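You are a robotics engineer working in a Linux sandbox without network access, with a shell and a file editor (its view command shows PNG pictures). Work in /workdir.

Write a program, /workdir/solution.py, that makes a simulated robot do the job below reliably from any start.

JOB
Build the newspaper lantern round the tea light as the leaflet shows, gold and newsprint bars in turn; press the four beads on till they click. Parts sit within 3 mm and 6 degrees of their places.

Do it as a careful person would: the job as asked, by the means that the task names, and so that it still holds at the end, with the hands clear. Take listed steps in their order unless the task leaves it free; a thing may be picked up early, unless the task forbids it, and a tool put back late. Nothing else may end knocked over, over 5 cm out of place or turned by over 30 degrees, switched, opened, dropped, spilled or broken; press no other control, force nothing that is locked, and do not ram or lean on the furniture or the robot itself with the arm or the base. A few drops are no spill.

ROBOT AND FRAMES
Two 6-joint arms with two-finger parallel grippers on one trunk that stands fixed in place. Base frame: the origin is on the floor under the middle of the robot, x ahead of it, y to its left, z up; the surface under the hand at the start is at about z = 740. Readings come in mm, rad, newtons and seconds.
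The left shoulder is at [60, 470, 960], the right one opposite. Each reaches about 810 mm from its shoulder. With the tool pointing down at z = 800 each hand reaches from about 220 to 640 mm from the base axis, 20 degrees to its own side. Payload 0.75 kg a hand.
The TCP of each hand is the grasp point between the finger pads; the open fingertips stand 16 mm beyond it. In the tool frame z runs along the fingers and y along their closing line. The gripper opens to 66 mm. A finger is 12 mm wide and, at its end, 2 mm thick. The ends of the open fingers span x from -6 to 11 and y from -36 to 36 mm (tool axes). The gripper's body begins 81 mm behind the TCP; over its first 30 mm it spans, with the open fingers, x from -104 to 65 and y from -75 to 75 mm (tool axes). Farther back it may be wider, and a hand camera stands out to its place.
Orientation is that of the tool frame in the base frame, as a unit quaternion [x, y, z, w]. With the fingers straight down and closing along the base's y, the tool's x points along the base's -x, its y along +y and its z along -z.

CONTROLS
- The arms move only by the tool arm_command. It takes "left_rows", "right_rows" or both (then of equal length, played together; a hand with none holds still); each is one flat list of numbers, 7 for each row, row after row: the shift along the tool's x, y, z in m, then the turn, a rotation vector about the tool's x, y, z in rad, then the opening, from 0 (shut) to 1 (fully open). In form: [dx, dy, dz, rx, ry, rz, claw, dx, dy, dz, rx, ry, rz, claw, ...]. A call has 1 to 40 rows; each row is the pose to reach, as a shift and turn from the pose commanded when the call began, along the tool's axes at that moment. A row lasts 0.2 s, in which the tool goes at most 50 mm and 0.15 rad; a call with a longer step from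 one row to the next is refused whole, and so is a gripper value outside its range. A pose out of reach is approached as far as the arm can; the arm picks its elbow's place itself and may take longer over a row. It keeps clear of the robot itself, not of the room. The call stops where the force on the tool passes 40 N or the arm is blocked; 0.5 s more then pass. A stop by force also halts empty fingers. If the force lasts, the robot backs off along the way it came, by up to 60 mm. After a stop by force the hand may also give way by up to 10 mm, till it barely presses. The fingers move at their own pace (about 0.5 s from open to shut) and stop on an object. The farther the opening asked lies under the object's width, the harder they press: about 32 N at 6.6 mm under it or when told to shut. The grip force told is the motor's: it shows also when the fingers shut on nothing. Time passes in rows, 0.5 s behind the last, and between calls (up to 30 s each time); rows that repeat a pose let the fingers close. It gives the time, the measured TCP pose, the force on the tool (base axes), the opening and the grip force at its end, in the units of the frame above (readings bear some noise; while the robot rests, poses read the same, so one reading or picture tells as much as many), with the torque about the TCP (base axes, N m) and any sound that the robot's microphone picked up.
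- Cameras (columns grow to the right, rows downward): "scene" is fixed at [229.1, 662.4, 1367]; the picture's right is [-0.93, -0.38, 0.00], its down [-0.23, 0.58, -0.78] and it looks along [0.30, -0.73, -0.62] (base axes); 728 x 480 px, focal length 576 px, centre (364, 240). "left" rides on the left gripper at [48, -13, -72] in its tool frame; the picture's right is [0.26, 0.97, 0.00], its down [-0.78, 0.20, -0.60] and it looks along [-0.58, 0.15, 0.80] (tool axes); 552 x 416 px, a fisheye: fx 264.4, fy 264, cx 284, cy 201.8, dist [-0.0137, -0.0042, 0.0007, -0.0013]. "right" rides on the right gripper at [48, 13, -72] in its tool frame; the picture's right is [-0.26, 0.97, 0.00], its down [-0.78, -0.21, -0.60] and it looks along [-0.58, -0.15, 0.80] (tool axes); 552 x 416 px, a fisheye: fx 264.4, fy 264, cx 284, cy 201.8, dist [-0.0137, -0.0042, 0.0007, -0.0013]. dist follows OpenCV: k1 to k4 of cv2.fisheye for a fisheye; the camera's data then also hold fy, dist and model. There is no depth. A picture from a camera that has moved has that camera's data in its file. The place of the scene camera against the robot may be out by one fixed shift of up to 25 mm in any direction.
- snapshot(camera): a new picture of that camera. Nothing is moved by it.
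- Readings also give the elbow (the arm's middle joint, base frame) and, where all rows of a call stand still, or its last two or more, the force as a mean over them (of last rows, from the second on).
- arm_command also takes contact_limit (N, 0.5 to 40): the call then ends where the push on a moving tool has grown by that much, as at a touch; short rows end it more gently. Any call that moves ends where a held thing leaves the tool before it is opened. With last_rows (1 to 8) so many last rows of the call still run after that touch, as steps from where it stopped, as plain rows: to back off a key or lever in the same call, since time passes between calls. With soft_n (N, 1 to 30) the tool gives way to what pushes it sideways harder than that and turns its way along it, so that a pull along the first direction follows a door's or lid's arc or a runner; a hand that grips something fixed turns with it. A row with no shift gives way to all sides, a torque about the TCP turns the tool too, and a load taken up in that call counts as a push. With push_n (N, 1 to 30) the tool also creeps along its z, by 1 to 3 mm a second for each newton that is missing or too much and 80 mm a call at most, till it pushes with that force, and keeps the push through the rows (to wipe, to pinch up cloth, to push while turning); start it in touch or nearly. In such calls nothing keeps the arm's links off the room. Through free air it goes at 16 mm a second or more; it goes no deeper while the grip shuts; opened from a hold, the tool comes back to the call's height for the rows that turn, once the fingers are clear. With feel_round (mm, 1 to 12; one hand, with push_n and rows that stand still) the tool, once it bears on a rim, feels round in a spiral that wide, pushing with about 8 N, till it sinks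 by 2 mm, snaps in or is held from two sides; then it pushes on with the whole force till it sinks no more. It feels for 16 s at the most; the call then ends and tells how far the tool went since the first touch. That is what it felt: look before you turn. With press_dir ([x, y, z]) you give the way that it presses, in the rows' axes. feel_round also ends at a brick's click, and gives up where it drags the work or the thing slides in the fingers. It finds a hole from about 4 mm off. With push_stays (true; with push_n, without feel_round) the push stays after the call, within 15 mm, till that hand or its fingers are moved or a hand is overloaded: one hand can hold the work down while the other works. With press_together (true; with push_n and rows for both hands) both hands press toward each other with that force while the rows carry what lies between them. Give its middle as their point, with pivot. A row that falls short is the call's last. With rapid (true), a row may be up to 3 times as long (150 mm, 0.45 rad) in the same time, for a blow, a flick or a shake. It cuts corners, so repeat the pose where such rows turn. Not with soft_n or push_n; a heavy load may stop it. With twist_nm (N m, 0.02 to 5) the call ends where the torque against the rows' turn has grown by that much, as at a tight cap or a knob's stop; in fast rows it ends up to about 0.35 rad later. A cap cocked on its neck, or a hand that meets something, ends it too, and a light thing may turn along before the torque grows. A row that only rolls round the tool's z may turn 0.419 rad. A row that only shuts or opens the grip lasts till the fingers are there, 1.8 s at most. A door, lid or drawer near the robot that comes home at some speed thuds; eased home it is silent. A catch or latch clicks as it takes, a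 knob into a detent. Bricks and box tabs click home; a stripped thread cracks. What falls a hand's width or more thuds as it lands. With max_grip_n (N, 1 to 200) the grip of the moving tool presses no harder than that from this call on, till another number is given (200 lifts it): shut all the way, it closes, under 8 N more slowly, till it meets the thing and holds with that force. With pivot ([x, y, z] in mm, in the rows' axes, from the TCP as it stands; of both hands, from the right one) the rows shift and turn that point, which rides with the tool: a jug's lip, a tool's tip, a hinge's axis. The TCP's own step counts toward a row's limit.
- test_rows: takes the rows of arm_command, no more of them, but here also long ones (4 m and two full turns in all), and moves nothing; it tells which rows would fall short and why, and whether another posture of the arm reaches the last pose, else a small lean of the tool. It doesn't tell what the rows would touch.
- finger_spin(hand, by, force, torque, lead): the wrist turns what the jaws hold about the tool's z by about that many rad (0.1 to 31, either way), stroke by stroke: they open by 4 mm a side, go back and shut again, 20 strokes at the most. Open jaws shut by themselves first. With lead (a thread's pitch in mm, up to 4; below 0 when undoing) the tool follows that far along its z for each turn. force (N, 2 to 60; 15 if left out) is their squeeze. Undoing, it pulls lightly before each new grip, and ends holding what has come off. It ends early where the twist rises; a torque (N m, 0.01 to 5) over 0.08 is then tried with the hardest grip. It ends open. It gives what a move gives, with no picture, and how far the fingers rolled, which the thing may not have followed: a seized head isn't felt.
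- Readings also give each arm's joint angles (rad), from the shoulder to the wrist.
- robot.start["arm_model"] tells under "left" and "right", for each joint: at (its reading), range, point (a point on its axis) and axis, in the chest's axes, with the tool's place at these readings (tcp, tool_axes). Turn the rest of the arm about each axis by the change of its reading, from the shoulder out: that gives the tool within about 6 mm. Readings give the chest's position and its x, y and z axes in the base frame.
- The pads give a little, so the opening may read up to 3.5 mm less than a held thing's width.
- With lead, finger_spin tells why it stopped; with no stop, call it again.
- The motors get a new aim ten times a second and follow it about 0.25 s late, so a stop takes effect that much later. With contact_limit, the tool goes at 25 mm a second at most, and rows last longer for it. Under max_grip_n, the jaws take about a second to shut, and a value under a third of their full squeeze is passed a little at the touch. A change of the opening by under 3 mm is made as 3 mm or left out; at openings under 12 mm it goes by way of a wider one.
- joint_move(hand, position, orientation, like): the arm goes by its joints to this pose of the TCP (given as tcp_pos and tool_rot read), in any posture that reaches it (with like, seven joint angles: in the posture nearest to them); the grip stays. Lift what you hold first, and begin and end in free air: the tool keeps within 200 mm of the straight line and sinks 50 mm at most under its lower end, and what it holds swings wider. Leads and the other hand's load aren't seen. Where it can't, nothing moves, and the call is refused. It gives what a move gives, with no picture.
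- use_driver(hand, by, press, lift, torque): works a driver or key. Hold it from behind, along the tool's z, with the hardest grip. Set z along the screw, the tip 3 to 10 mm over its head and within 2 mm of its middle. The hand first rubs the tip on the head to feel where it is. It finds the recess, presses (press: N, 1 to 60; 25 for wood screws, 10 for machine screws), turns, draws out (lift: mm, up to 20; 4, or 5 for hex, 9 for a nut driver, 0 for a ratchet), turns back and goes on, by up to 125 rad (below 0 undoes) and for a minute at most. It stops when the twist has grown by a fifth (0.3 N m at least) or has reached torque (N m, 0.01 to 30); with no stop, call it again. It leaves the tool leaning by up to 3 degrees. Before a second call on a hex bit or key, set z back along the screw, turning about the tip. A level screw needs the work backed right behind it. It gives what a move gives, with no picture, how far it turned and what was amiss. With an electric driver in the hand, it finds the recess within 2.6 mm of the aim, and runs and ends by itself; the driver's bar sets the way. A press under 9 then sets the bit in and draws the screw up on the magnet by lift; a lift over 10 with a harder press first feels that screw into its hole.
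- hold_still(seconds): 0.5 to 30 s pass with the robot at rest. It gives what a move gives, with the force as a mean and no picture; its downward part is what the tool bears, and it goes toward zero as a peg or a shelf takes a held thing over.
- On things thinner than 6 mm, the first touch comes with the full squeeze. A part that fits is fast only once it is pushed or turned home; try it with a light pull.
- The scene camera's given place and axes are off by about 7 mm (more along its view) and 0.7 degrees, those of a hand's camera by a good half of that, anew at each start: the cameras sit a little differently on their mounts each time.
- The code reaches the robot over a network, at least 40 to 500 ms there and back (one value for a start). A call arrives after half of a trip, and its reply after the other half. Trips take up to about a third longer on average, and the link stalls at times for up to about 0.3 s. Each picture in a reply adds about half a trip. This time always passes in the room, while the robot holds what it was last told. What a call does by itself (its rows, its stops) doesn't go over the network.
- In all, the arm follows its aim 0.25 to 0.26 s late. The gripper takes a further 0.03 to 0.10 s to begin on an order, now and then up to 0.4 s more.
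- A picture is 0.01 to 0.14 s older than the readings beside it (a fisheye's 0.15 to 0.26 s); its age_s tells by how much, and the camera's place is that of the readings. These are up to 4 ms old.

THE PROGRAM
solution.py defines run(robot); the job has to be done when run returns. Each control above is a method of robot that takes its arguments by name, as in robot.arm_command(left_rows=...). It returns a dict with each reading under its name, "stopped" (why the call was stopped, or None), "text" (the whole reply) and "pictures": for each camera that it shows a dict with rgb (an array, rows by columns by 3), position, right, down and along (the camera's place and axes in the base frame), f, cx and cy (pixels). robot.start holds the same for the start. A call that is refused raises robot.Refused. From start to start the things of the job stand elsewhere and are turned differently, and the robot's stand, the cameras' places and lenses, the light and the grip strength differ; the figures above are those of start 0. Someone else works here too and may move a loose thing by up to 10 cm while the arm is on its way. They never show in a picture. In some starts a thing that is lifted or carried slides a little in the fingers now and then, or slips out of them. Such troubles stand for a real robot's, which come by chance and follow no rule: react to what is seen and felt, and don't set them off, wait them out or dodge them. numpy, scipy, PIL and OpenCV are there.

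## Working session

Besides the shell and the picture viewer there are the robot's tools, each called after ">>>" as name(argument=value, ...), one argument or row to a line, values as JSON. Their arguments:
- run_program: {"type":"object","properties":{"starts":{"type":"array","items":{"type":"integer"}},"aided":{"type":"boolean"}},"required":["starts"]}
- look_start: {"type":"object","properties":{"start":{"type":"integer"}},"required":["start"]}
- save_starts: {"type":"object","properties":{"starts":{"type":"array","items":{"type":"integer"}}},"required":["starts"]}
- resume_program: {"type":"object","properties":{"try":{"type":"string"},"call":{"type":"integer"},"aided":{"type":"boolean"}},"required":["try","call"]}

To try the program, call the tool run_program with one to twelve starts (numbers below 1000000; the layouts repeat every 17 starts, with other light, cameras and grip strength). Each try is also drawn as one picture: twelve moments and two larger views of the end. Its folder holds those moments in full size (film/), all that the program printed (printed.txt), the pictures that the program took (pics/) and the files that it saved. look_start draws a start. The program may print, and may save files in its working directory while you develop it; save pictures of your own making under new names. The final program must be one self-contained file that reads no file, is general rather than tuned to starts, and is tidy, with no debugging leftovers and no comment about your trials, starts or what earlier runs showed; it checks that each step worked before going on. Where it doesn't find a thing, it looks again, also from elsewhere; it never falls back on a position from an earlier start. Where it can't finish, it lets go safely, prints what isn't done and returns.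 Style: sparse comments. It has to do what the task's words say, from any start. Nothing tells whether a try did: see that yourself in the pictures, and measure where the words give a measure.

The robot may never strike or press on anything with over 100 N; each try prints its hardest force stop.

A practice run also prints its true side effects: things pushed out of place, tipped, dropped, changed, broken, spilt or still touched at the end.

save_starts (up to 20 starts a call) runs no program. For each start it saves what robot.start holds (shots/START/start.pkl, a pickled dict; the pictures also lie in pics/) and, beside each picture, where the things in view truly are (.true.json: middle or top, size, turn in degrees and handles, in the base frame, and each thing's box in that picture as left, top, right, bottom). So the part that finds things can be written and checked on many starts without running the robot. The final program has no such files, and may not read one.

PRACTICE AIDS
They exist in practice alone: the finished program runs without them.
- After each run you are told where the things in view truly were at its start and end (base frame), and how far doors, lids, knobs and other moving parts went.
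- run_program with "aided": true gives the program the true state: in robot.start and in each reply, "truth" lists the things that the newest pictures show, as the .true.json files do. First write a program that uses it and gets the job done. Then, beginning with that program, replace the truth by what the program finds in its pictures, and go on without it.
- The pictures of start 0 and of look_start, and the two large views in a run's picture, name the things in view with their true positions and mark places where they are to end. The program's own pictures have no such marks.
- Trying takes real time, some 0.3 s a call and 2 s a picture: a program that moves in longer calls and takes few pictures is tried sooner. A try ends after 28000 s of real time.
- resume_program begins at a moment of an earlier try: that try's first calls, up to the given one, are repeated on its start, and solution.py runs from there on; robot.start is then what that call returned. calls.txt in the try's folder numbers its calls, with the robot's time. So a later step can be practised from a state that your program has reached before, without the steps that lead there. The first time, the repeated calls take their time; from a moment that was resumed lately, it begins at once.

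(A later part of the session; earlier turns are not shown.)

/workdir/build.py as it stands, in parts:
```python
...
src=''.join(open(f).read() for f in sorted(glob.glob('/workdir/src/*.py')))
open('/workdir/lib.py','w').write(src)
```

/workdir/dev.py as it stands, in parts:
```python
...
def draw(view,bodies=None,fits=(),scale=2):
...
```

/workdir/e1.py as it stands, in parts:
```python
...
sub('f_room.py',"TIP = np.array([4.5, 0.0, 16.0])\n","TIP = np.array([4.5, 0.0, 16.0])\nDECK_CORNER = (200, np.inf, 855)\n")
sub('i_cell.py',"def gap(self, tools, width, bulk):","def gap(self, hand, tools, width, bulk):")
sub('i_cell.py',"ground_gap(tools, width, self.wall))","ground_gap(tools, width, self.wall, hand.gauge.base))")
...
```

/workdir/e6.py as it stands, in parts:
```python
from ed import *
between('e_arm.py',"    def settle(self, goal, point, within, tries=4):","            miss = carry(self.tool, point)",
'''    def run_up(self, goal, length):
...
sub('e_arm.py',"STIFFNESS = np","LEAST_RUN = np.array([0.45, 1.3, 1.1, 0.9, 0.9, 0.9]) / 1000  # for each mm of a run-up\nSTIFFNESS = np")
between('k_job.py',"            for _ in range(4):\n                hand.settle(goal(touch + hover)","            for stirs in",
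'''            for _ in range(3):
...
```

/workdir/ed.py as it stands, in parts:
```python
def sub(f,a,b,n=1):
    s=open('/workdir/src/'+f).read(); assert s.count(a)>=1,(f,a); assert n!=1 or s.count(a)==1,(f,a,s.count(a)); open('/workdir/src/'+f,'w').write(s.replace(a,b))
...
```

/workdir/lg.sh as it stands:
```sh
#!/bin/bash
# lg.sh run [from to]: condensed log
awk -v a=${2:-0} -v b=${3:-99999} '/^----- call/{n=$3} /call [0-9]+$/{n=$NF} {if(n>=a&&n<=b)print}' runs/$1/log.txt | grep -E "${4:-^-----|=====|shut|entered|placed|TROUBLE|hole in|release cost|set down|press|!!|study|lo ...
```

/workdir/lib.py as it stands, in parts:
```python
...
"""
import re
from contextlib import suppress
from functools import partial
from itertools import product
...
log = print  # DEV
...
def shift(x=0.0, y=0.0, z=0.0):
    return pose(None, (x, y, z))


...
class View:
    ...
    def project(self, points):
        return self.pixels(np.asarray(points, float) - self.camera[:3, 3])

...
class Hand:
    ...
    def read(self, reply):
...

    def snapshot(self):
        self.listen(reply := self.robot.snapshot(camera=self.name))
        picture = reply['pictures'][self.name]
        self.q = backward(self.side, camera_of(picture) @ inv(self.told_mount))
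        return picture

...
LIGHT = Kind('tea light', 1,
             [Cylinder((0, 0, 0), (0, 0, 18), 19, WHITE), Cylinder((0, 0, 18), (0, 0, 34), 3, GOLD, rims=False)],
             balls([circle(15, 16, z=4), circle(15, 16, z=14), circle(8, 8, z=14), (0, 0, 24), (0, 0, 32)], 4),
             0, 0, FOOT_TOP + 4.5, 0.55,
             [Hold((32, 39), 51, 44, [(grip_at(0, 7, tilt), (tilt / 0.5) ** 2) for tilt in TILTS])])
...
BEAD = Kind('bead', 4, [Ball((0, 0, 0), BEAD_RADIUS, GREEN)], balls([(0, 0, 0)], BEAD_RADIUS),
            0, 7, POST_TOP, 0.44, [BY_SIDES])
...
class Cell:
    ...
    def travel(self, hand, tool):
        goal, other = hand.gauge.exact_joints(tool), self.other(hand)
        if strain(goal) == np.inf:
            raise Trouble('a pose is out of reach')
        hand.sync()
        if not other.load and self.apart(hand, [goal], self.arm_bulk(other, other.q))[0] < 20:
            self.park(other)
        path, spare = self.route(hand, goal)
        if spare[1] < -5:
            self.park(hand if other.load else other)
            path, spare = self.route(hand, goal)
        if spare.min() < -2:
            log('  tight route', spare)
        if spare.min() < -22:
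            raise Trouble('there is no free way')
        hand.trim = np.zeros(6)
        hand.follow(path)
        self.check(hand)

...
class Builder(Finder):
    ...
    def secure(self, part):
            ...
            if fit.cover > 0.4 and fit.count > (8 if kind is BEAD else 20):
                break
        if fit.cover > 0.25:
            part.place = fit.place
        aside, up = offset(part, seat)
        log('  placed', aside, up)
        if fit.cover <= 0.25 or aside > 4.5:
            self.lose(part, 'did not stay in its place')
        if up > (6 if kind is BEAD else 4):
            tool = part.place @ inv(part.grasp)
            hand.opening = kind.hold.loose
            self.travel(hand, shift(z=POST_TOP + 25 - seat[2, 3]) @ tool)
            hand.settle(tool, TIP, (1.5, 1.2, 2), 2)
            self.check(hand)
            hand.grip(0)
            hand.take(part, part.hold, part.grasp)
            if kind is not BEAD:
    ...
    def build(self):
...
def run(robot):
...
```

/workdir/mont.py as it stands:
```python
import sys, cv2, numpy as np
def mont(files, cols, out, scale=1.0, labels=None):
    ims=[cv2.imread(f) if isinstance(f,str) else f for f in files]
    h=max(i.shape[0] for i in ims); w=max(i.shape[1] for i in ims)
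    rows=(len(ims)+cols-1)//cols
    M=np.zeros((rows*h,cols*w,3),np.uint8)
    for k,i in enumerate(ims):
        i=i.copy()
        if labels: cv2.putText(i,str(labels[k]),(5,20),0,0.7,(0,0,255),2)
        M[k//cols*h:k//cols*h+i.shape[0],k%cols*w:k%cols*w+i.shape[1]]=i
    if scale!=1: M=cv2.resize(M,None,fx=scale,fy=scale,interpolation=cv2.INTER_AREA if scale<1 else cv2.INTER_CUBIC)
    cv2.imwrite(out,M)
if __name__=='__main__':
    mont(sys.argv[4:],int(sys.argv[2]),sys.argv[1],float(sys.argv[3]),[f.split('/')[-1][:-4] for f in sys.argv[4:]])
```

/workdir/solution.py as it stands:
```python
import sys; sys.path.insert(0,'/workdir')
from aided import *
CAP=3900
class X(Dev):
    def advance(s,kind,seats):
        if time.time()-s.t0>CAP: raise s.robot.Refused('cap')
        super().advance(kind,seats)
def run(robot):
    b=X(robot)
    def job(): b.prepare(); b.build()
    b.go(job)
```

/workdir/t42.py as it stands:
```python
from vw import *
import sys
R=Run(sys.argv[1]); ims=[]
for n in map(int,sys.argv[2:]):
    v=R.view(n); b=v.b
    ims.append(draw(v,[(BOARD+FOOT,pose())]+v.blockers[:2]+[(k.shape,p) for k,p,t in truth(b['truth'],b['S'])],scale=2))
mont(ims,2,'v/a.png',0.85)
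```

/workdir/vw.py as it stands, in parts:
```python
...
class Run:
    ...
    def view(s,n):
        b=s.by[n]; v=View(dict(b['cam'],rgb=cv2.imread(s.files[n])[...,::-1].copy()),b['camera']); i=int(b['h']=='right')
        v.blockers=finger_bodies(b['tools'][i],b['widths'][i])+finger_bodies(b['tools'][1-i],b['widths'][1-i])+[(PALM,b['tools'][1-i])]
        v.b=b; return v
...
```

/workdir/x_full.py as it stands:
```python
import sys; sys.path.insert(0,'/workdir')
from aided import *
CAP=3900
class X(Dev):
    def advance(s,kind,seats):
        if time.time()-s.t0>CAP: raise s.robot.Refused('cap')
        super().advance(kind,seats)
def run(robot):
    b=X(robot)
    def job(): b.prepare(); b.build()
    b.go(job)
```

```bash
cd /workdir && cat dev.py | head -60; cat > t51.py <<'E'
from vw import *
R=Run('031_start53'); ims=[]
print([n for n in R.by if 45<n<56])
for n in (52,53):
    v=R.view(n)
    for z in (18,22.3):
        im=draw(v,[(LIGHT.shape,shift(z=z))],scale=4)
        x,y=(v.project(np.array([0,0,30.]))*4).astype(int); 
        ims.append(im[max(y-220,0):y+220,max(x-220,0):x+220])
mont(ims,2,'v/a.png',1)
E
python t51.py
```

```text
import pickle,glob,cv2,numpy as np
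from mont import mont
np.set_printoptions(precision=2,suppress=True,linewidth=200)
def load(run):
    tr,out=pickle.load(open(f'runs/{run}/data.pkl','rb'))
    fs=[f for f in sorted(glob.glob(f'runs/{run}/pics/*.png')) if not f.split('/')[-1].startswith('000')]
    for o,f in zip(out,fs):
        assert o['h'] in f
        o['cam']['rgb']=cv2.imread(f)[...,::-1].copy(); o['file']=f
    return tr,out
from lib import *
def campose(c): return pose(np.c_[c['right'],c['down'],c['along']],c['position'])
def draw(view,bodies=None,fits=(),scale=2):
    im=cv2.resize(view.rgb[...,::-1].astype('u1'),None,fx=scale,fy=scale,interpolation=cv2.INTER_CUBIC)
    def dots(P,col):
        for (x,y),c in zip((view.project(P)+0.5)*scale-0.5,col):
            if abs(x)<5000 and abs(y)<5000: cv2.circle(im,(int(round(x)),int(round(y))),1,c,-1)
    for solids,place in bodies or []:
        loc=carry(inv(place),view.camera[:3,3])
        for s in solids:
            p,_=s.outline(loc,1/70); dots(carry(place,p),[(255,0,255)]*len(p))
    for f in fits:
        if f.count: dots(f.edges[0].points,[(0,255,0) if g else (0,0,255) for g in f.good])
    return im
def calib(D,h):
    sights=[]
    for o in D:
        if o['tag']=='open' and o['h']==h:
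            v=View(o['cam'],inv(o['M'])@campose(o['cam']))
            ends=[finger(s,[(z,xs,np.add(ys,o['w']/2)) for z,xs,ys in FINGER_END]) for s in (-1,1)]
            sights.append((v,ends,[]))
    f=Fit(sights,pose(),[3]*3+[.005]*3,reaches=(25,10,4,4))
    return inv(f.place)@sights[0][0].camera, sights[0][0].camera, f
def located(run):
    tr,D=load(run); F=np.array([t['centre'] for t in tr if t['name']=='lantern foot'][0]); S=shift(F[0],F[1],752)
    mount={h:calib(D,h) for h in ('left','right')}
    for o in D:
        m,nom,_=mount[o['h']]
        o['read']=campose(o['cam'])@inv(nom); tool=inv(S)@o['read']
        v=View(o['cam'],tool@m)
        f=Fit([(v,BOARD+FOOT,finger_bodies(tool,o['w'])+[(TABLE_TOP,pose())])],pose(),[20,20,20,.1,.1,.1],reaches=(40,20,8,4,4))
        v.camera=inv(f.place)@v.camera; o['v']=v; o['fit']=f; o['tool']=inv(f.place)@tool; o['S']=S
    return tr,D,S
def rect(v,o,ex,ey,xs,ys):
    u,w=np.meshgrid(xs,ys); P=np.array(o,float)+u[...,None]*np.array(ex)+w[...,None]*np.array(ey)
    return cv2.remap(v.rgb,v.project(P).astype('f4'),None,cv2.INTER_CUBIC).clip(0,255).astype('u1')[...,::-1].copy()
def grid(im,xs,ys,d):
    for x in np.arange(np.ceil(xs.min()/d)*d,xs.max(),d):
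        for y in np.arange(np.ceil(ys.min()/d)*d,ys.max(),d):
            cv2.circle(im,(int(np.argmin(abs(xs-x))),int(np.argmin(abs(ys-y)))),1,(0,0,255) if abs(x*y)>1e-6 else (255,0,0),-1)
    return im

[46, 48, 49, 52, 53]
```

View /workdir/v/a.png

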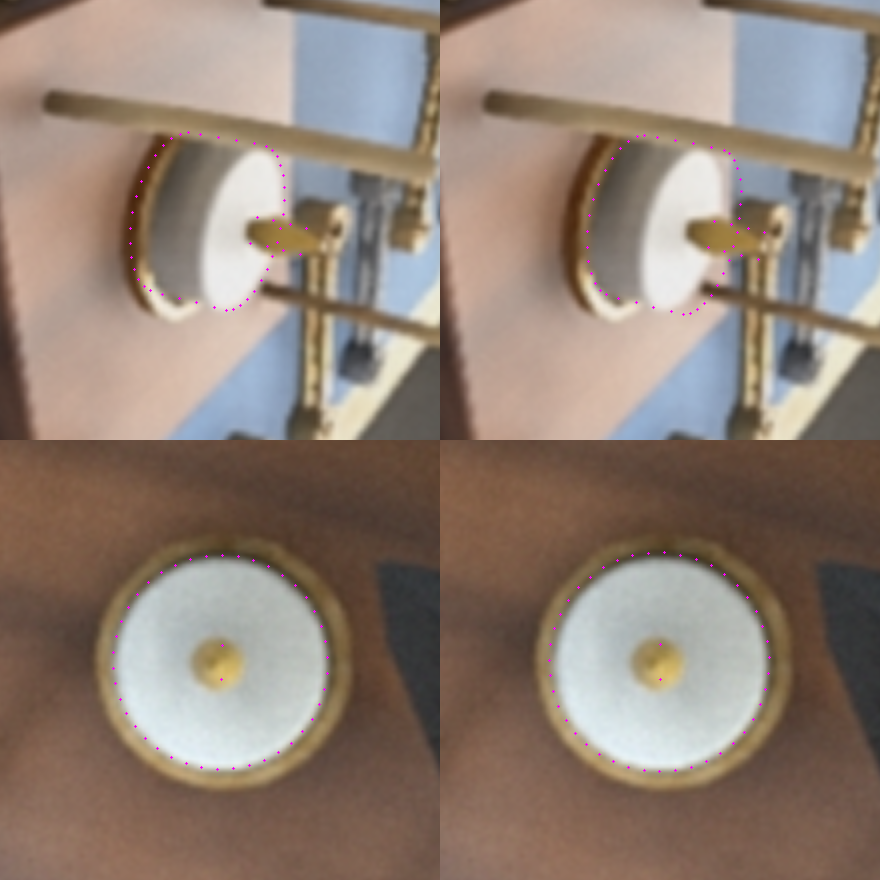

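```bash
cd /workdir && ./lg.sh 031_start65 56 93 'fit|TRUE|placed|entered|TROUBLE|look|foot|vantage|settle|held|!!' | head -70
```

```text
 [-0.63 -0.41 16.99] TRUE [-1. -1. 18.] yaw 163 tilt 0 call 56
 placed 0.7 -0.92
 look right [-0.46 0.22 -3.5 -0.06 -0.51 0.1 ] 0.99 120
 fit gold bar [-0.34 -0.84 -0.02 -0.02 0.01 -0.09] 0.82 105
 [ -95.54 -105.64 6.98] TRUE [ -95. -105. 7.] yaw 0 tilt 0 call 58
 settle [1.22 2.26 2.29]
 settle [0.35 1.42 2.24]
 held up 2.64
 settle [ 0.83 -0.52 2.28]
 settle [ 0.35 -1.26 0.14]
 look right [ 0.15 -0. 0.03 -0.02 -0. -0.02] 0.77 24
 fit gold bar [ 0.6 1.96 0.01 -0.03 -0.01 -0.45] 0.73 116
 [ -94.93 -103.68 9.63] TRUE [ -95. -105. 7.] yaw 0 tilt 0 call 63
 settle [-1.2 -0.07 -0.12]
 look right [ 0.12 0.13 0.27 -0.07 -0.01 -0.02] 0.97 32
 fit gold bar [ 0.49 0.37 0.05 -0.01 -0.03 0.54] 0.8 137
 [ -94.44 -103.31 9.68] TRUE [ -95. -105. 7.] yaw 0 tilt 0 call 65
 vantage left 7.3 [ 1.16 0.26 1.86 -0.96 0.46 1.09]
 look left [ 0.94 6.62 1.97 -1.46 0.15 -0.63] 0.84 180
 look right [-0.08 -1.96 0.85 -0.19 0.09 -0.19] 0.93 232
 fit gold bar [-0.61 0.09 -0.43 0.06 0.93 0.14] 0.58 64
 [-41.05 4.77 110.43] TRUE [-42. 5. 111.] yaw 90 tilt 0 call 71
 fit gold bar [-0.62 0.09 -0.4 0.05 0.97 0.14] 0.57 63
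 [-41.04 4.76 110.46] TRUE [-42. 5. 111.] yaw 90 tilt 0 call 71
 fit gold bar [-0.71 0.46 -0.9 0.01 0.11 -0.31] 0.56 68
 [-41.42 4.67 109.97] TRUE [-42. 5. 111.] yaw 90 tilt 0 call 71
 fit gold bar [-0.63 0.1 -0.42 0.07 0.94 0.13] 0.57 63
 [-41.06 4.75 110.44] TRUE [-42. 5. 111.] yaw 90 tilt 0 call 71
 foot [-0.11 -0.03 -0.1 0. 0. -0.03] part [-41.42 4.67 109.97 -0.03 0.6 89.59]
 settle [0.52 0.4 1.16]
 look left [0. 0. 0. 0. 0. 0.] 0.37 65
 look right [-0.27 -0.29 -0.19 -0.03 -0.02 0. ] 0.93 221
 fit gold bar [ 0.28 -0.04 0.48 0.07 -0.51 -0.11] 0.27 52
 [-41.5 1.7 102.76] TRUE [-42. 2. 103.] yaw 90 tilt 1 call 74
 fit gold bar [-0.81 -0.18 0.71 -0.03 -0.2 -0.23] 0.28 45
 [-41.36 0.61 103. ] TRUE [-42. 2. 103.] yaw 90 tilt 1 call 74
 fit gold bar [ 0.27 -0.04 0.51 0.08 -0.5 -0.12] 0.26 51
 [-41.5 1.7 102.79] TRUE [-42. 2. 103.] yaw 90 tilt 1 call 74
 fit gold bar [ 0.27 -0.05 0.5 0.08 -0.49 -0.12] 0.26 51
 [-41.49 1.7 102.78] TRUE [-42. 2. 103.] yaw 90 tilt 1 call 74
TROUBLE a gold bar is not as it should be in the fingers
 vantage left 6.15 [ 1.35 0.36 1.9 -1.76 0.68 -1.75]
 look left [ 4.67 -0.65 -1.15 0.92 0.34 -0.07] 0.6 165
 look right [ 0.07 -0.06 0.05 -0.02 0.02 -0.04] 0.95 239
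 fit gold bar [-0.23 -0.03 -2.51 0.21 4.23 0.44] 0.45 73
 [-39.04 2.03 116.12] TRUE [-40. 3. 120.] yaw 90 tilt 1 call 80
 fit gold bar [-0.21 -0.03 -2.6 0.25 4.19 0.48] 0.44 73
 [-39.03 2.05 116.03] TRUE [-40. 3. 120.] yaw 90 tilt 1 call 80
 fit gold bar [-0.68 0.15 -4.62 -0.18 -1.53 0.19] 0.56 70
 [-39.2 1.6 114. ] TRUE [-40. 3. 120.] yaw 90 tilt 1 call 80
 fit gold bar [-0.21 0.01 -2.57 0.22 4.28 0.42] 0.43 72
 [-39.08 2.06 116.07] TRUE [-40. 3. 120.] yaw 90 tilt 1 call 80
 foot [-0.04 0.05 -0.06 0. 0.01 -0.07] part [-39.2 1.6 114. 0.98 -2.14 89.65]
 settle [ 0.78 -0.14 0.29]
 look left [0. 0. 0. 0. 0. 0.] 0.29 67
 look right [-0.12 -0.11 0.21 -0.03 0.01 -0.02] 0.91 211
 fit gold bar [ 0.5 -0.16 2.85 0.04 -1.59 -0.2 ] 0.18 31
 [-41.62 1.62 104.42] TRUE [-42. 2. 107.] yaw 90 tilt 1 call 83
 fit gold bar [ 0.5 -0.16 2.86 0.04 -1.59 -0.2 ] 0.18 30
 [-41.62 1.62 104.43] TRUE [-42. 2. 107.] yaw 90 tilt 1 call 83
 fit gold bar [ 0.5 -0.16 2.86 0.04 -1.59 -0.2 ] 0.18 31
 [-41.63 1.62 104.42] TRUE [-42. 2. 107.] yaw 90 tilt 1 call 83
 fit gold bar [ 0.5 -0.16 2.87 0.04 -1.61 -0.2 ] 0.18 31
 [-41.62 1.62 104.43] TRUE [-42. 2. 107.] yaw 90 tilt 1 call 83
TROUBLE a gold bar is not as it should be in the fingers
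 look right [-0.54 0.29 -0.45 0.17 0.13 -0.14] 0.86 160
 settle [ 2.33 -0.94 2.61]
 settle [-0.67 0.42 -1.61]
 lose TRUE [ -46. -127. 7.] yaw -31 tilt 0
TROUBLE a gold bar was set down
```

```bash
cd /workdir && ./lg.sh 031_start65 478 500 'fit|TRUE|placed|entered|TROUBLE|look|foot|vantage|settle|held|!!|hole' | tail -42;  ./lg.sh 031_start65 555 580 'fit|TRUE|placed|entered|TROUBLE|!!|hole' | tail -32
```

```text
 [-42.87 -41.64 99.19] TRUE [-42. -41. 99.] yaw 72 tilt 3 call 481
 foot [ 0.06 0.1 -0.02 -0. 0. 0.15] part [-42.87 -41.64 99.19 0.17 -0.14 -74.44]
 look left [0. 0. 0. 0. 0. 0.] 0.49 70
 look right [-0.08 0.05 -0.38 0.01 -0.04 -0.02] 0.97 140
 fit bead [ 0.03 -0.1 0.29 0. 0. 0. ] 1.0 32
 [-42.35 -41.9 94.24] TRUE [-42. -42. 94.] yaw 72 tilt 3 call 484
 foot [-0.05 0.04 -0.03 -0. 0. 0.15] part [-42.35 -41.9 94.24 -0.06 -0.36 -74.61]
 entered 0.44 5.27 9.0
 look left [0. 0. 0. 0. 0. 0.] 0.53 83
 look right [ 0.27 -0.05 0.56 -0.04 0.06 -0.04] 0.96 145
 fit bead [ 0.65 -0.98 7.12 0. 0. 0. ] 0.93 32
 [-42.72 -42.95 96.09] TRUE [-42. -42. 92.] yaw 72 tilt 0 call 488
 fit bead [ 0.64 -0.97 0.31 0. 0. 0. ] 0.93 32
 [-42.71 -42.93 96.28] TRUE [-42. -42. 92.] yaw 72 tilt 0 call 488
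 placed 1.17 7.12
 settle [ 0.44 -0.48 -0.15]
TROUBLE a bead is not home
 look right [-0.26 -0.04 0.4 0.02 -0. 0.04] 0.97 145
 fit bead [-0.51 -0.27 -0.82 0. 0. 0. ] 0.95 16
 [-42.18 -41.92 110.93] TRUE [-41. -41. 109.] yaw 72 tilt 1 call 493
 vantage left 2.21 [ 0.8 0.62 2.08 2.4 1.17 -2.14]
 look left [0. 0. 0. 0. 0. 0.] 0.0 0
 fit bead [-2.88 11.01 -8.1 0. 0. 0. ] 0.99 16
 [-105.5 1.29 117.18] TRUE [-105. 1. 125.] yaw -4 tilt 64 call 496
 hole 0.74 [-0.05 -0.09 0.99]
 hole in tool [-0.11 -0.24 0.96] expected [-0.14 -0.18 0.97]
 vantage left 2.79 [ 0.76 0.42 1.96 1.89 0.68 -0.69]
 look left [-1. -0.39 0.69 -0.18 0.17 0.1 ] 1.0 148
 look right [ 0.64 -0.64 0.08 0.01 -0.13 -0.01] 0.94 118
 fit bead [-0.81 0.09 -2.51 0. 0. 0. ] 1.0 32
 [-41.72 -42.68 109.71] TRUE [-41. -42. 109.] yaw 37 tilt 4 call 500
 foot [ 0.18 0.12 -0.04 -0. -0. 0.12] part [ -41.72 -42.68 109.71 0.4 -0.17 -134.18]
 settle [ 0.42 -1.15 2. ]
 settle [-0.18 1.82 -0.59]
 settle [ 0.02 -0.66 0.49]
 look left [-0.28 -0.13 0.27 -0.07 -0.1 -0. ] 1.0 142
 look right [ 0.3 0.08 -0.06 -0.04 -0.13 -0. ] 0.93 111
 fit bead [ 0.28 -0.03 0.6 0. 0. 0. ] 1.0 32
 [ 39.79 -42.71 98.99] TRUE [ 39. -42. 99.] yaw -46 tilt 4 call 559
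 fit bead [-0.85 0.21 1.36 0. 0. 0. ] 1.0 32
 [ 42.11 -41.02 101.96] TRUE [ 43. -39. 100.] yaw -46 tilt 4 call 564
 fit bead [ 0.45 -0.08 -0.71 0. 0. 0. ] 1.0 32
 [ 41.67 -41.65 99.69] TRUE [ 42. -40. 99.] yaw -46 tilt 4 call 567
 fit bead [ 0.08 -0.04 -0.06 0. 0. 0. ] 1.0 32
 [ 42.58 -42.37 92.54] TRUE [ 43. -41. 92.] yaw -46 tilt 5 call 570
 entered 0.65 3.54 9.0
 fit bead [-2.21 0.21 6.75 0. 0. 0. ] 0.97 32
 [ 40.46 -43.29 95.75] TRUE [ 42. -41. 92.] yaw -46 tilt 0 call 574
 placed 2.22 6.75
TROUBLE a bead is not home
 fit bead [ 0.92 -0.05 -0.8 0. 0. 0. ] 1.0 16
 [ 42.4 -42.32 112.7 ] TRUE [ 42. -41. 112.] yaw -28 tilt 1 call 580
 fit bead [-3.92 1.4 0.29 0. 0. 0. ] 1.0 16
```

```bash
cd /workdir && python t42.py 031_start65 70 73 79 82; grep -n calibrate runs/031_start*/log.txt
```

```text
runs/031_start53/log.txt:1:calibrate [-2.02  1.07  4.9   0.   -0.   -0.  ] 0.58
runs/031_start53/log.txt:3:calibrate [-4.36  2.92  7.08 -0.   -0.    0.  ] 0.62
runs/031_start59/log.txt:1:calibrate [-10.99  -2.86   7.81   0.    -0.    -0.  ] 0.62
runs/031_start59/log.txt:3:calibrate [-0.6   0.98 -3.69  0.   -0.    0.  ] 0.63
runs/031_start64/log.txt:1:calibrate [-1.56 -1.07  1.28 -0.   -0.    0.01] 0.6
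runs/031_start64/log.txt:3:calibrate [ 5.35  4.22 -7.64  0.    0.   -0.  ] 0.63
runs/031_start65/log.txt:1:calibrate [-0.79 -5.19  0.71 -0.    0.    0.  ] 0.66
runs/031_start65/log.txt:3:calibrate [ 0.7  -0.18  1.    0.    0.   -0.  ] 0.61
```

View /workdir/v/a.png

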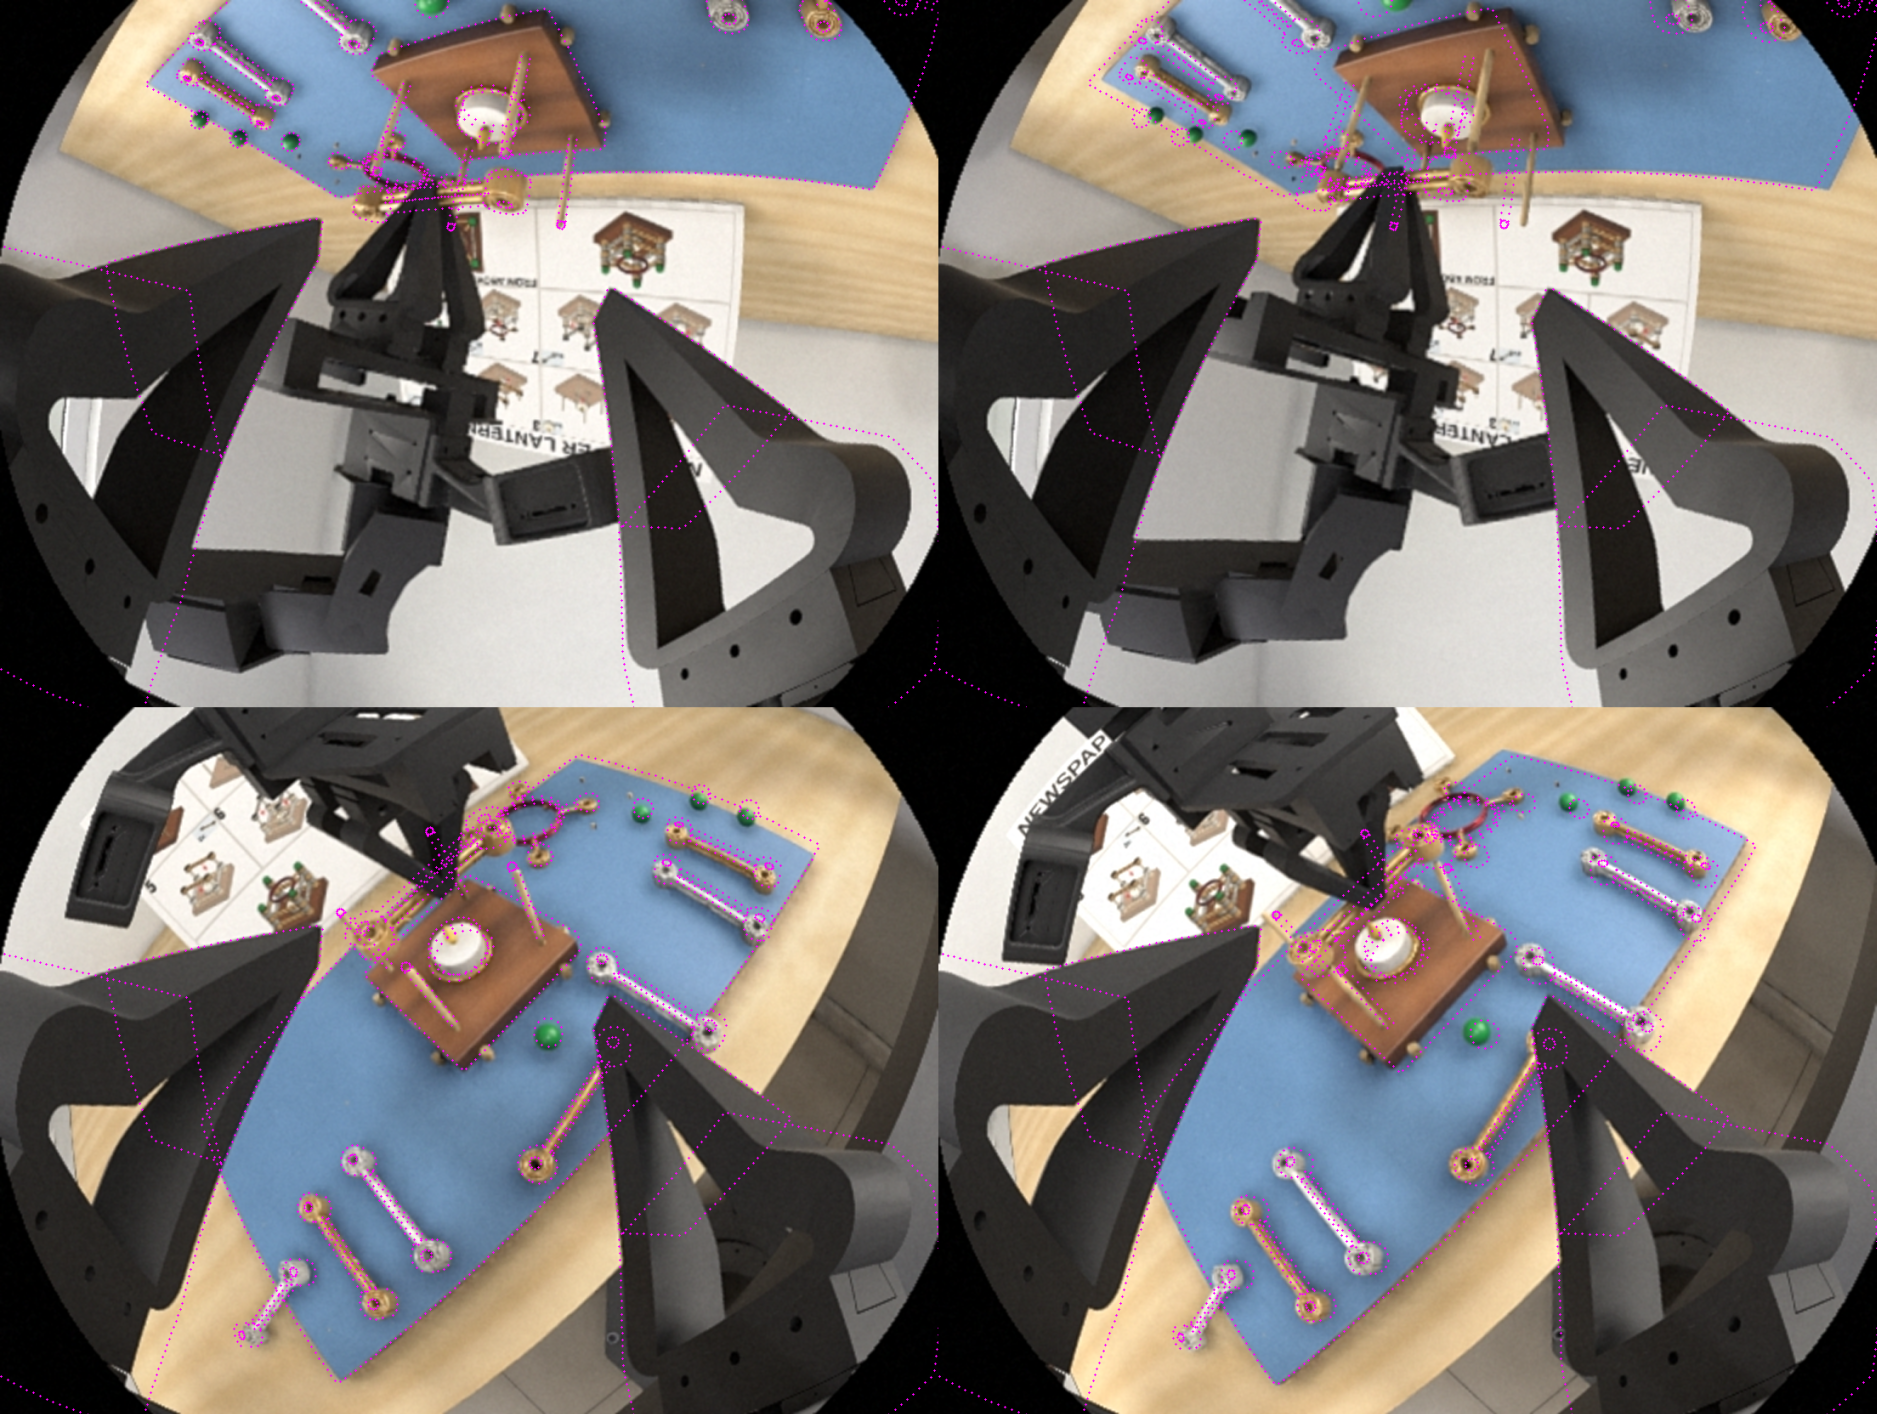

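```bash
cd /workdir && for r in 031_start53 031_start59 031_start64 031_start65; do echo $r; sed -n 68,73p runs/$r/calls.txt | cut -c1-100; done; ls runs/031_start65/pics | sed -n 1,8p; cat runs/031_start65/pics/$(ls runs/031_start65/pics | grep json | sed -n 30p) | tr -d ' \n' | cut -c1-500
```

```text
031_start53
68 130.9 s snapshot
69 131.4 s snapshot
70 133.5 s arm_command
71 136.8 s arm_command
72 139.3 s arm_command
73 140.5 s arm_command
031_start59
68 160.8 s snapshot
69 162.1 s arm_command
70 163.5 s arm_command
71 167.7 s arm_command
72 176.8 s arm_command
73 178.0 s arm_command
031_start64
68 139.3 s arm_command
69 144.4 s arm_command
70 147.5 s arm_command
71 152.5 s arm_command
72 152.6 s snapshot
73 152.9 s snapshot
031_start65
68 122.5 s arm_command
69 133.8 s arm_command
70 133.9 s snapshot
71 134.2 s snapshot
72 136.5 s arm_command
73 136.6 s snapshot
000_left.json
000_left.png
000_right.json
000_right.png
000_scene.json
000_scene.png
002_left.json
002_left.png
{"position":[259.2,73.6,960.2],"right":[0.5552,0.8296,-0.0584],"down":[0.1238,-0.0131,0.9922],"along":[0.8224,-0.5582,-0.11],"f":264.4,"cx":284.0,"cy":201.8,"fy":264.0,"dist":[-0.0137,-0.0042,0.0007,-0.0013],"model":"fisheye","age_s":0.252}
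```

```bash
cd /workdir && cat > t52.py <<'E'
import glob,re,numpy as np
for r in sorted(glob.glob('runs/03[1]*')+glob.glob('runs/02[78]*')):
    L=[l.split() for l in open(r+'/calls.txt')]
    try: txt=open(r+'/log.txt').read()
    except: continue
    T=[]
    for a,b in zip(L,L[1:]):
        if 'snapshot' in ' '.join(b):
            f=lambda l: float(re.findall(r'[\d.]+',' '.join(l))[1])
            T.append((f(b)-f(a),'snapshot' in ' '.join(a)))
    T=np.array(T); 
    lk=[[float(x) for x in re.findall(r'-?[\d.]+',l)] for l in txt.split('\n') if l.startswith('  look')][6:]
    lk=np.array([l for l in lk if len(l)==8])
    print(r[5:],'gap after move',np.percentile(T[T[:,1]==0,0],[10,50]).round(2),'corr mm 50/90/99',np.percentile(np.linalg.norm(lk[:,:3],axis=1),[50,90,99]).round(2),'untrusted',np.mean(lk[:,6]<=0.6).round(2))
E
python t52.py
```

```text
027_start35 gap after move [0.4 0.4] corr mm 50/90/99 [0.22 0.74 1.49] untrusted 0.0
027_start40 gap after move [0.2 0.3] corr mm 50/90/99 [0.28 0.85 1.67] untrusted 0.0
027_start43 gap after move [0.1 0.2] corr mm 50/90/99 [0.29 0.96 1.82] untrusted 0.0
027_start46 gap after move [0.3 0.4] corr mm 50/90/99 [0.24 0.72 1.4 ] untrusted 0.0
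028_start1 gap after move [0.1 0.1] corr mm 50/90/99 [0.73 1.8  2.94] untrusted 0.01
028_start18 gap after move [0.  0.1] corr mm 50/90/99 [0.52 2.15 3.95] untrusted 0.02
028_start3 gap after move [0.1 0.2] corr mm 50/90/99 [0.6 1.4 3.3] untrusted 0.0
028_start8 gap after move [0.3 0.3] corr mm 50/90/99 [0.3  0.88 1.94] untrusted 0.0
031_start53 gap after move [0.3 0.3] corr mm 50/90/99 [0.26 0.75 1.58] untrusted 0.0
031_start59 gap after move [0.2 0.2] corr mm 50/90/99 [0.39 1.21 2.11] untrusted 0.0
031_start64 gap after move [0.1 0.2] corr mm 50/90/99 [0.38 1.13 2.35] untrusted 0.0
031_start65 gap after move [0.  0.1] corr mm 50/90/99 [0.41 2.22 6.55] untrusted 0.13
```

```bash
cd /workdir && mkdir -p old/s5 && cp src/*.py old/s5/ && python - <<'E'
from ed import *
sub('a_base.py','import re\n','import re\nimport time\n')
sub('e_arm.py','''    def snapshot(self):
''','''    def snapshot(self):
        time.sleep(0.4)  # a picture is older than its readings, so the arms must have been at rest that long
''')
sub('k_job.py','if up > (6 if kind is BEAD else 4):','if up > (4 if kind.period else 6.5):')
E
cat > final.py <<'E'
# src -> solution.py without the dev lines
import re,subprocess,sys
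subprocess.run([sys.executable,'/workdir/build.py'])
L=open('/workdir/lib.py').read().split('\n'); out=[]
for l in L:
    if l.rstrip().endswith('# DEV') or re.match(r'\s*log\(',l): continue
    out.append(l)
s='\n'.join(out)
assert 'log(' not in s.replace('np.log(','')
compile(s,'solution.py','exec')
open(sys.argv[1] if len(sys.argv)>1 else '/workdir/solution.py','w').write(s)
print(len(out),'lines; long:',[(i+1,len(l)) for i,l in enumerate(out) if len(l)>132])
E
python - <<'E'
import sys; sys.path.insert(0,'/workdir')
from ed import *
sub('i_cell.py',"        if spare.min() < -2:\n            log('  tight route', spare)\n","        if spare.min() < -2:  # DEV\n            log('  tight route', spare)\n")
E
python final.py /tmp/s.py; python -m pyflakes /tmp/s.py 2>&1 | head; cp x_full.py solution.py
```

```text
python3.13: No module named pyflakes
Traceback (most recent call last):
  File "/workdir/final.py", line 9, in <module>
    assert 'log(' not in s.replace('np.log(','')
           ^^^^^^^^^^^^^^^^^^^^^^^^^^^^^^^^^^^^^
AssertionError
```

```bash
cd /workdir && grep -n 'log(' lib.py | grep -v '^\S*\s*log(' 
```

```text
256:# Looks of each stuff against the blue board: log(R/G), log(B/G), log(G).
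308:        logs = np.log(blur(self.rgb, 0.6) + 4)
318:        self.green, self.shade = balanced @ GREENNESS, np.log(np.maximum(balanced ** 2.2 @ GREENNESS, 0) + 200) / 2.2
```

```bash
cd /workdir && sed -i "s/^assert 'log(' not in.*/assert not re.search(r'^\\\\s*log\\\\b',s,re.M)/" final.py && python final.py /tmp/s.py && python -c "import lib" && cat solution.py | head -3
```

```text
1947 lines; long: [(1523, 136)]
import sys; sys.path.insert(0,'/workdir')
from aided import *
CAP=3900
```

>>> run_program(
  starts=[69,71,75,79],
  aided=true,
)

```text
start 69: the program ran to its end; ended at 1418 s after 662 calls; force stops 0; side effects: none; picture: runs/032_start69/film.png
truly, at the start (base frame, mm): battery tea light middle [556.0, -286.0, 770.0], turned 99.0 degrees; gold bar middle [363.0, 45.0, 759.0], turned 0.0 degrees; gold bar middle [363.0, -265.0, 759.0], turned 0.0 degrees; newsprint bar middle [305.0, -56.0, 759.0], turned 87.0 degrees; newsprint bar middle [551.0, -186.0, 759.0], turned -108.0 degrees; gold bar middle [363.0, 145.0, 759.0], turned 0.0 degrees; gold bar middle [348.0, -182.0, 759.0], turned 46.0 degrees; newsprint bar middle [404.0, 208.0, 759.0], turned 8.0 degrees; newsprint bar middle [346.0, -312.0, 759.0], turned -178.0 degrees; bangle crown middle [525.0, 126.0, 756.0], turned 3.0 degrees; top bead middle [418.0, 82.0, 760.0], turned -53.0 degrees; top bead middle [509.0, -324.0, 760.0], turned 16.0 degrees; top bead middle [566.0, -376.0, 748.0], turned -6.0 degrees; top bead middle [587.0, -83.0, 748.0], turned -126.0 degrees; lantern foot middle [458.0, -60.0, 797.0], turned -90.0 degrees; blue work board middle [438.0, -60.0, 751.0], turned -90.0 degrees
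truly, at the end (base frame, mm): battery tea light middle [459.0, -60.0, 788.0], turned 129.0 degrees; gold bar middle [500.0, -60.0, 777.0], turned 91.0 degrees; gold bar middle [500.0, -60.0, 805.0], turned -89.0 degrees; newsprint bar middle [459.0, -101.0, 819.0], turned 1.0 degrees; newsprint bar middle [457.0, -19.0, 791.0], turned -179.0 degrees; gold bar middle [416.0, -60.0, 805.0], turned 91.0 degrees; gold bar middle [417.0, -60.0, 777.0], turned 91.0 degrees; newsprint bar middle [457.0, -18.0, 819.0], turned -179.0 degrees; newsprint bar middle [459.0, -101.0, 791.0], turned 1.0 degrees; bangle crown middle [458.0, -60.0, 830.0], turned 1.0 degrees; top bead middle [416.0, -18.0, 843.0], turned -108.0 degrees; top bead middle [417.0, -102.0, 843.0], turned 36.0 degrees; top bead middle [500.0, -17.0, 843.0], turned -65.0 degrees; top bead middle [501.0, -101.0, 843.0], turned -145.0 degrees; lantern foot middle [458.0, -60.0, 797.0], turned -89.0 degrees; blue work board middle [438.0, -60.0, 751.0], turned -90.0 degrees
END ok sim 1418 real 2544 ['bead was set down @449', 'bead was set down @529', 'bead was set down @550', 'bead was set down @573', 'bead was set down @594', 'bead was set down @614']

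start 71: the program ran to its end; ended at 1693 s after 710 calls; force stops 0; side effects: none; picture: runs/032_start71/film.png
truly, at the start (base frame, mm): battery tea light middle [557.0, -333.0, 770.0], turned -34.0 degrees; gold bar middle [363.0, 45.0, 759.0], turned 0.0 degrees; gold bar middle [358.0, -344.0, 757.0], turned 49.0 degrees; newsprint bar middle [334.0, 134.0, 759.0], turned 144.0 degrees; newsprint bar middle [519.0, -193.0, 759.0], turned -91.0 degrees; gold bar middle [328.0, -97.0, 758.0], turned 178.0 degrees; gold bar middle [363.0, -165.0, 759.0], turned 0.0 degrees; newsprint bar middle [363.0, 195.0, 759.0], turned 0.0 degrees; newsprint bar middle [468.0, -316.0, 758.0], turned -93.0 degrees; bangle crown middle [523.0, 100.0, 756.0], turned 97.0 degrees; top bead middle [369.0, -42.0, 760.0], turned -63.0 degrees; top bead middle [526.0, -282.0, 760.0], turned 21.0 degrees; top bead middle [546.0, -90.0, 760.0], turned 136.0 degrees; top bead middle [591.0, -119.0, 748.0], turned 173.0 degrees; lantern foot middle [458.0, -60.0, 797.0], turned -90.0 degrees; blue work board middle [438.0, -60.0, 751.0], turned -90.0 degrees
truly, at the end (base frame, mm): battery tea light middle [457.0, -61.0, 788.0], turned -4.0 degrees; gold bar middle [499.0, -61.0, 805.0], turned 90.0 degrees; gold bar middle [500.0, -61.0, 777.0], turned -90.0 degrees; newsprint bar middle [457.0, -19.0, 791.0], turned 0.0 degrees; newsprint bar middle [458.0, -103.0, 791.0], turned 180.0 degrees; gold bar middle [416.0, -61.0, 805.0], turned -90.0 degrees; gold bar middle [416.0, -62.0, 777.0], turned 90.0 degrees; newsprint bar middle [458.0, -19.0, 819.0], turned -180.0 degrees; newsprint bar middle [457.0, -103.0, 819.0], turned 180.0 degrees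; bangle crown middle [458.0, -61.0, 830.0], turned 90.0 degrees; top bead middle [500.0, -103.0, 843.0], turned -82.0 degrees; top bead middle [416.0, -103.0, 843.0], turned 78.0 degrees; top bead middle [416.0, -19.0, 843.0], turned -169.0 degrees; top bead middle [500.0, -19.0, 843.0], turned -164.0 degrees; lantern foot middle [458.0, -61.0, 797.0], turned -90.0 degrees; blue work board middle [438.0, -60.0, 751.0], turned -90.0 degrees
END ok sim 1693 real 2780 ['bead was set down @45', 'bead was set down @552', 'bead was set down @645']

start 75: the program ran to its end; ended at 1474 s after 644 calls; force stops 0; side effects: none; picture: runs/032_start75/film.png
truly, at the start (base frame, mm): battery tea light middle [560.0, -136.0, 770.0], turned 85.0 degrees; gold bar middle [338.0, 5.0, 759.0], turned 63.0 degrees; gold bar middle [363.0, -265.0, 759.0], turned 0.0 degrees; newsprint bar middle [363.0, 95.0, 759.0], turned 0.0 degrees; newsprint bar middle [363.0, -215.0, 759.0], turned 0.0 degrees; gold bar middle [402.0, 170.0, 759.0], turned -74.0 degrees; gold bar middle [353.0, -169.0, 759.0], turned 175.0 degrees; newsprint bar middle [316.0, 228.0, 756.0], turned 69.0 degrees; newsprint bar middle [333.0, -355.0, 754.0], turned -150.0 degrees; bangle crown middle [524.0, 137.0, 756.0], turned -29.0 degrees; top bead middle [583.0, -377.0, 749.0], turned 81.0 degrees; top bead middle [506.0, -158.0, 760.0], turned 107.0 degrees; top bead middle [309.0, -114.0, 760.0], turned 92.0 degrees; top bead middle [444.0, -301.0, 760.0], turned -9.0 degrees; lantern foot middle [458.0, -60.0, 797.0], turned -90.0 degrees; blue work board middle [438.0, -60.0, 751.0], turned -90.0 degrees
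truly, at the end (base frame, mm): battery tea light middle [458.0, -61.0, 788.0], turned 69.0 degrees; gold bar middle [500.0, -61.0, 805.0], turned 91.0 degrees; gold bar middle [500.0, -60.0, 777.0], turned -89.0 degrees; newsprint bar middle [457.0, -18.0, 819.0], turned 1.0 degrees; newsprint bar middle [458.0, -102.0, 791.0], turned 1.0 degrees; gold bar middle [416.0, -61.0, 805.0], turned 91.0 degrees; gold bar middle [416.0, -61.0, 777.0], turned -89.0 degrees; newsprint bar middle [458.0, -19.0, 791.0], turned -179.0 degrees; newsprint bar middle [458.0, -103.0, 819.0], turned 1.0 degrees; bangle crown middle [458.0, -60.0, 830.0], turned 0.0 degrees; top bead middle [500.0, -18.0, 843.0], turned -157.0 degrees; top bead middle [500.0, -102.0, 843.0], turned 51.0 degrees; top bead middle [416.0, -103.0, 843.0], turned 40.0 degrees; top bead middle [416.0, -19.0, 843.0], turned 16.0 degrees; lantern foot middle [458.0, -60.0, 797.0], turned -90.0 degrees; blue work board middle [438.0, -60.0, 751.0], turned -90.0 degrees
END ok sim 1474 real 2669 ['bead was set down @583']

start 79: the program ran to its end; ended at 870 s after 390 calls; force stops 2, the hardest at 40 N; side effects: none; picture: runs/032_start79/film.png
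truly, at the start (base frame, mm): battery tea light middle [334.0, -115.0, 770.0], turned -108.0 degrees; gold bar middle [330.0, -4.0, 759.0], turned 26.0 degrees; gold bar middle [579.0, -355.0, 756.0], turned 101.0 degrees; newsprint bar middle [363.0, 95.0, 759.0], turned 0.0 degrees; newsprint bar middle [363.0, -215.0, 759.0], turned 0.0 degrees; gold bar middle [363.0, 145.0, 759.0], turned 0.0 degrees; gold bar middle [513.0, -161.0, 759.0], turned -173.0 degrees; newsprint bar middle [562.0, -77.0, 759.0], turned -113.0 degrees; newsprint bar middle [330.0, -334.0, 758.0], turned 76.0 degrees; bangle crown middle [540.0, 92.0, 756.0], turned 174.0 degrees; top bead middle [615.0, -240.0, 748.0], turned 168.0 degrees; top bead middle [418.0, -320.0, 760.0], turned 130.0 degrees; top bead middle [286.0, -129.0, 748.0], turned -110.0 degrees; top bead middle [409.0, -153.0, 760.0], turned 86.0 degrees; lantern foot middle [458.0, -60.0, 797.0], turned -90.0 degrees; blue work board middle [438.0, -60.0, 751.0], turned -90.0 degrees
truly, at the end (base frame, mm): battery tea light middle [429.0, -108.0, 797.0], turned -100.0 degrees; gold bar middle [388.0, -121.0, 792.0], turned 108.0 degrees; gold bar middle [579.0, -355.0, 755.0], turned 101.0 degrees; newsprint bar middle [452.0, -8.0, 759.0], turned -179.0 degrees; newsprint bar middle [443.0, -148.0, 800.0], turned 18.0 degrees; gold bar middle [363.0, 145.0, 759.0], turned 0.0 degrees; gold bar middle [467.0, -97.0, 779.0], turned -72.0 degrees; newsprint bar middle [338.0, -133.0, 759.0], turned 90.0 degrees; newsprint bar middle [440.0, -208.0, 759.0], turned 29.0 degrees; bangle crown middle [540.0, 92.0, 756.0], turned 174.0 degrees; top bead middle [615.0, -240.0, 748.0], turned 168.0 degrees; top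 bead middle [418.0, -320.0, 760.0], turned 130.0 degrees; top bead middle [286.0, -129.0, 748.0], turned -110.0 degrees; top bead middle [381.0, -141.0, 761.0], turned -20.0 degrees; lantern foot middle [430.0, -108.0, 806.0], turned -72.0 degrees; blue work board middle [438.0, -60.0, 751.0], turned -90.0 degrees
GAVE UP a newsprint bar could not be reached sim 870 real 1610 ['tea light is not where it was @26', 'newsprint bar did not stay in its place @177', 'newsprint bar could not be reached @189', 'newsprint bar was set down @227', 'newsprint bar could not be reached @242', 'newsprint bar was set down @269', 'newsprint bar was set down @290', 'newsprint bar was set down @331', 'newsprint bar was set down @361', 'newsprint bar could not be reached @387']
```

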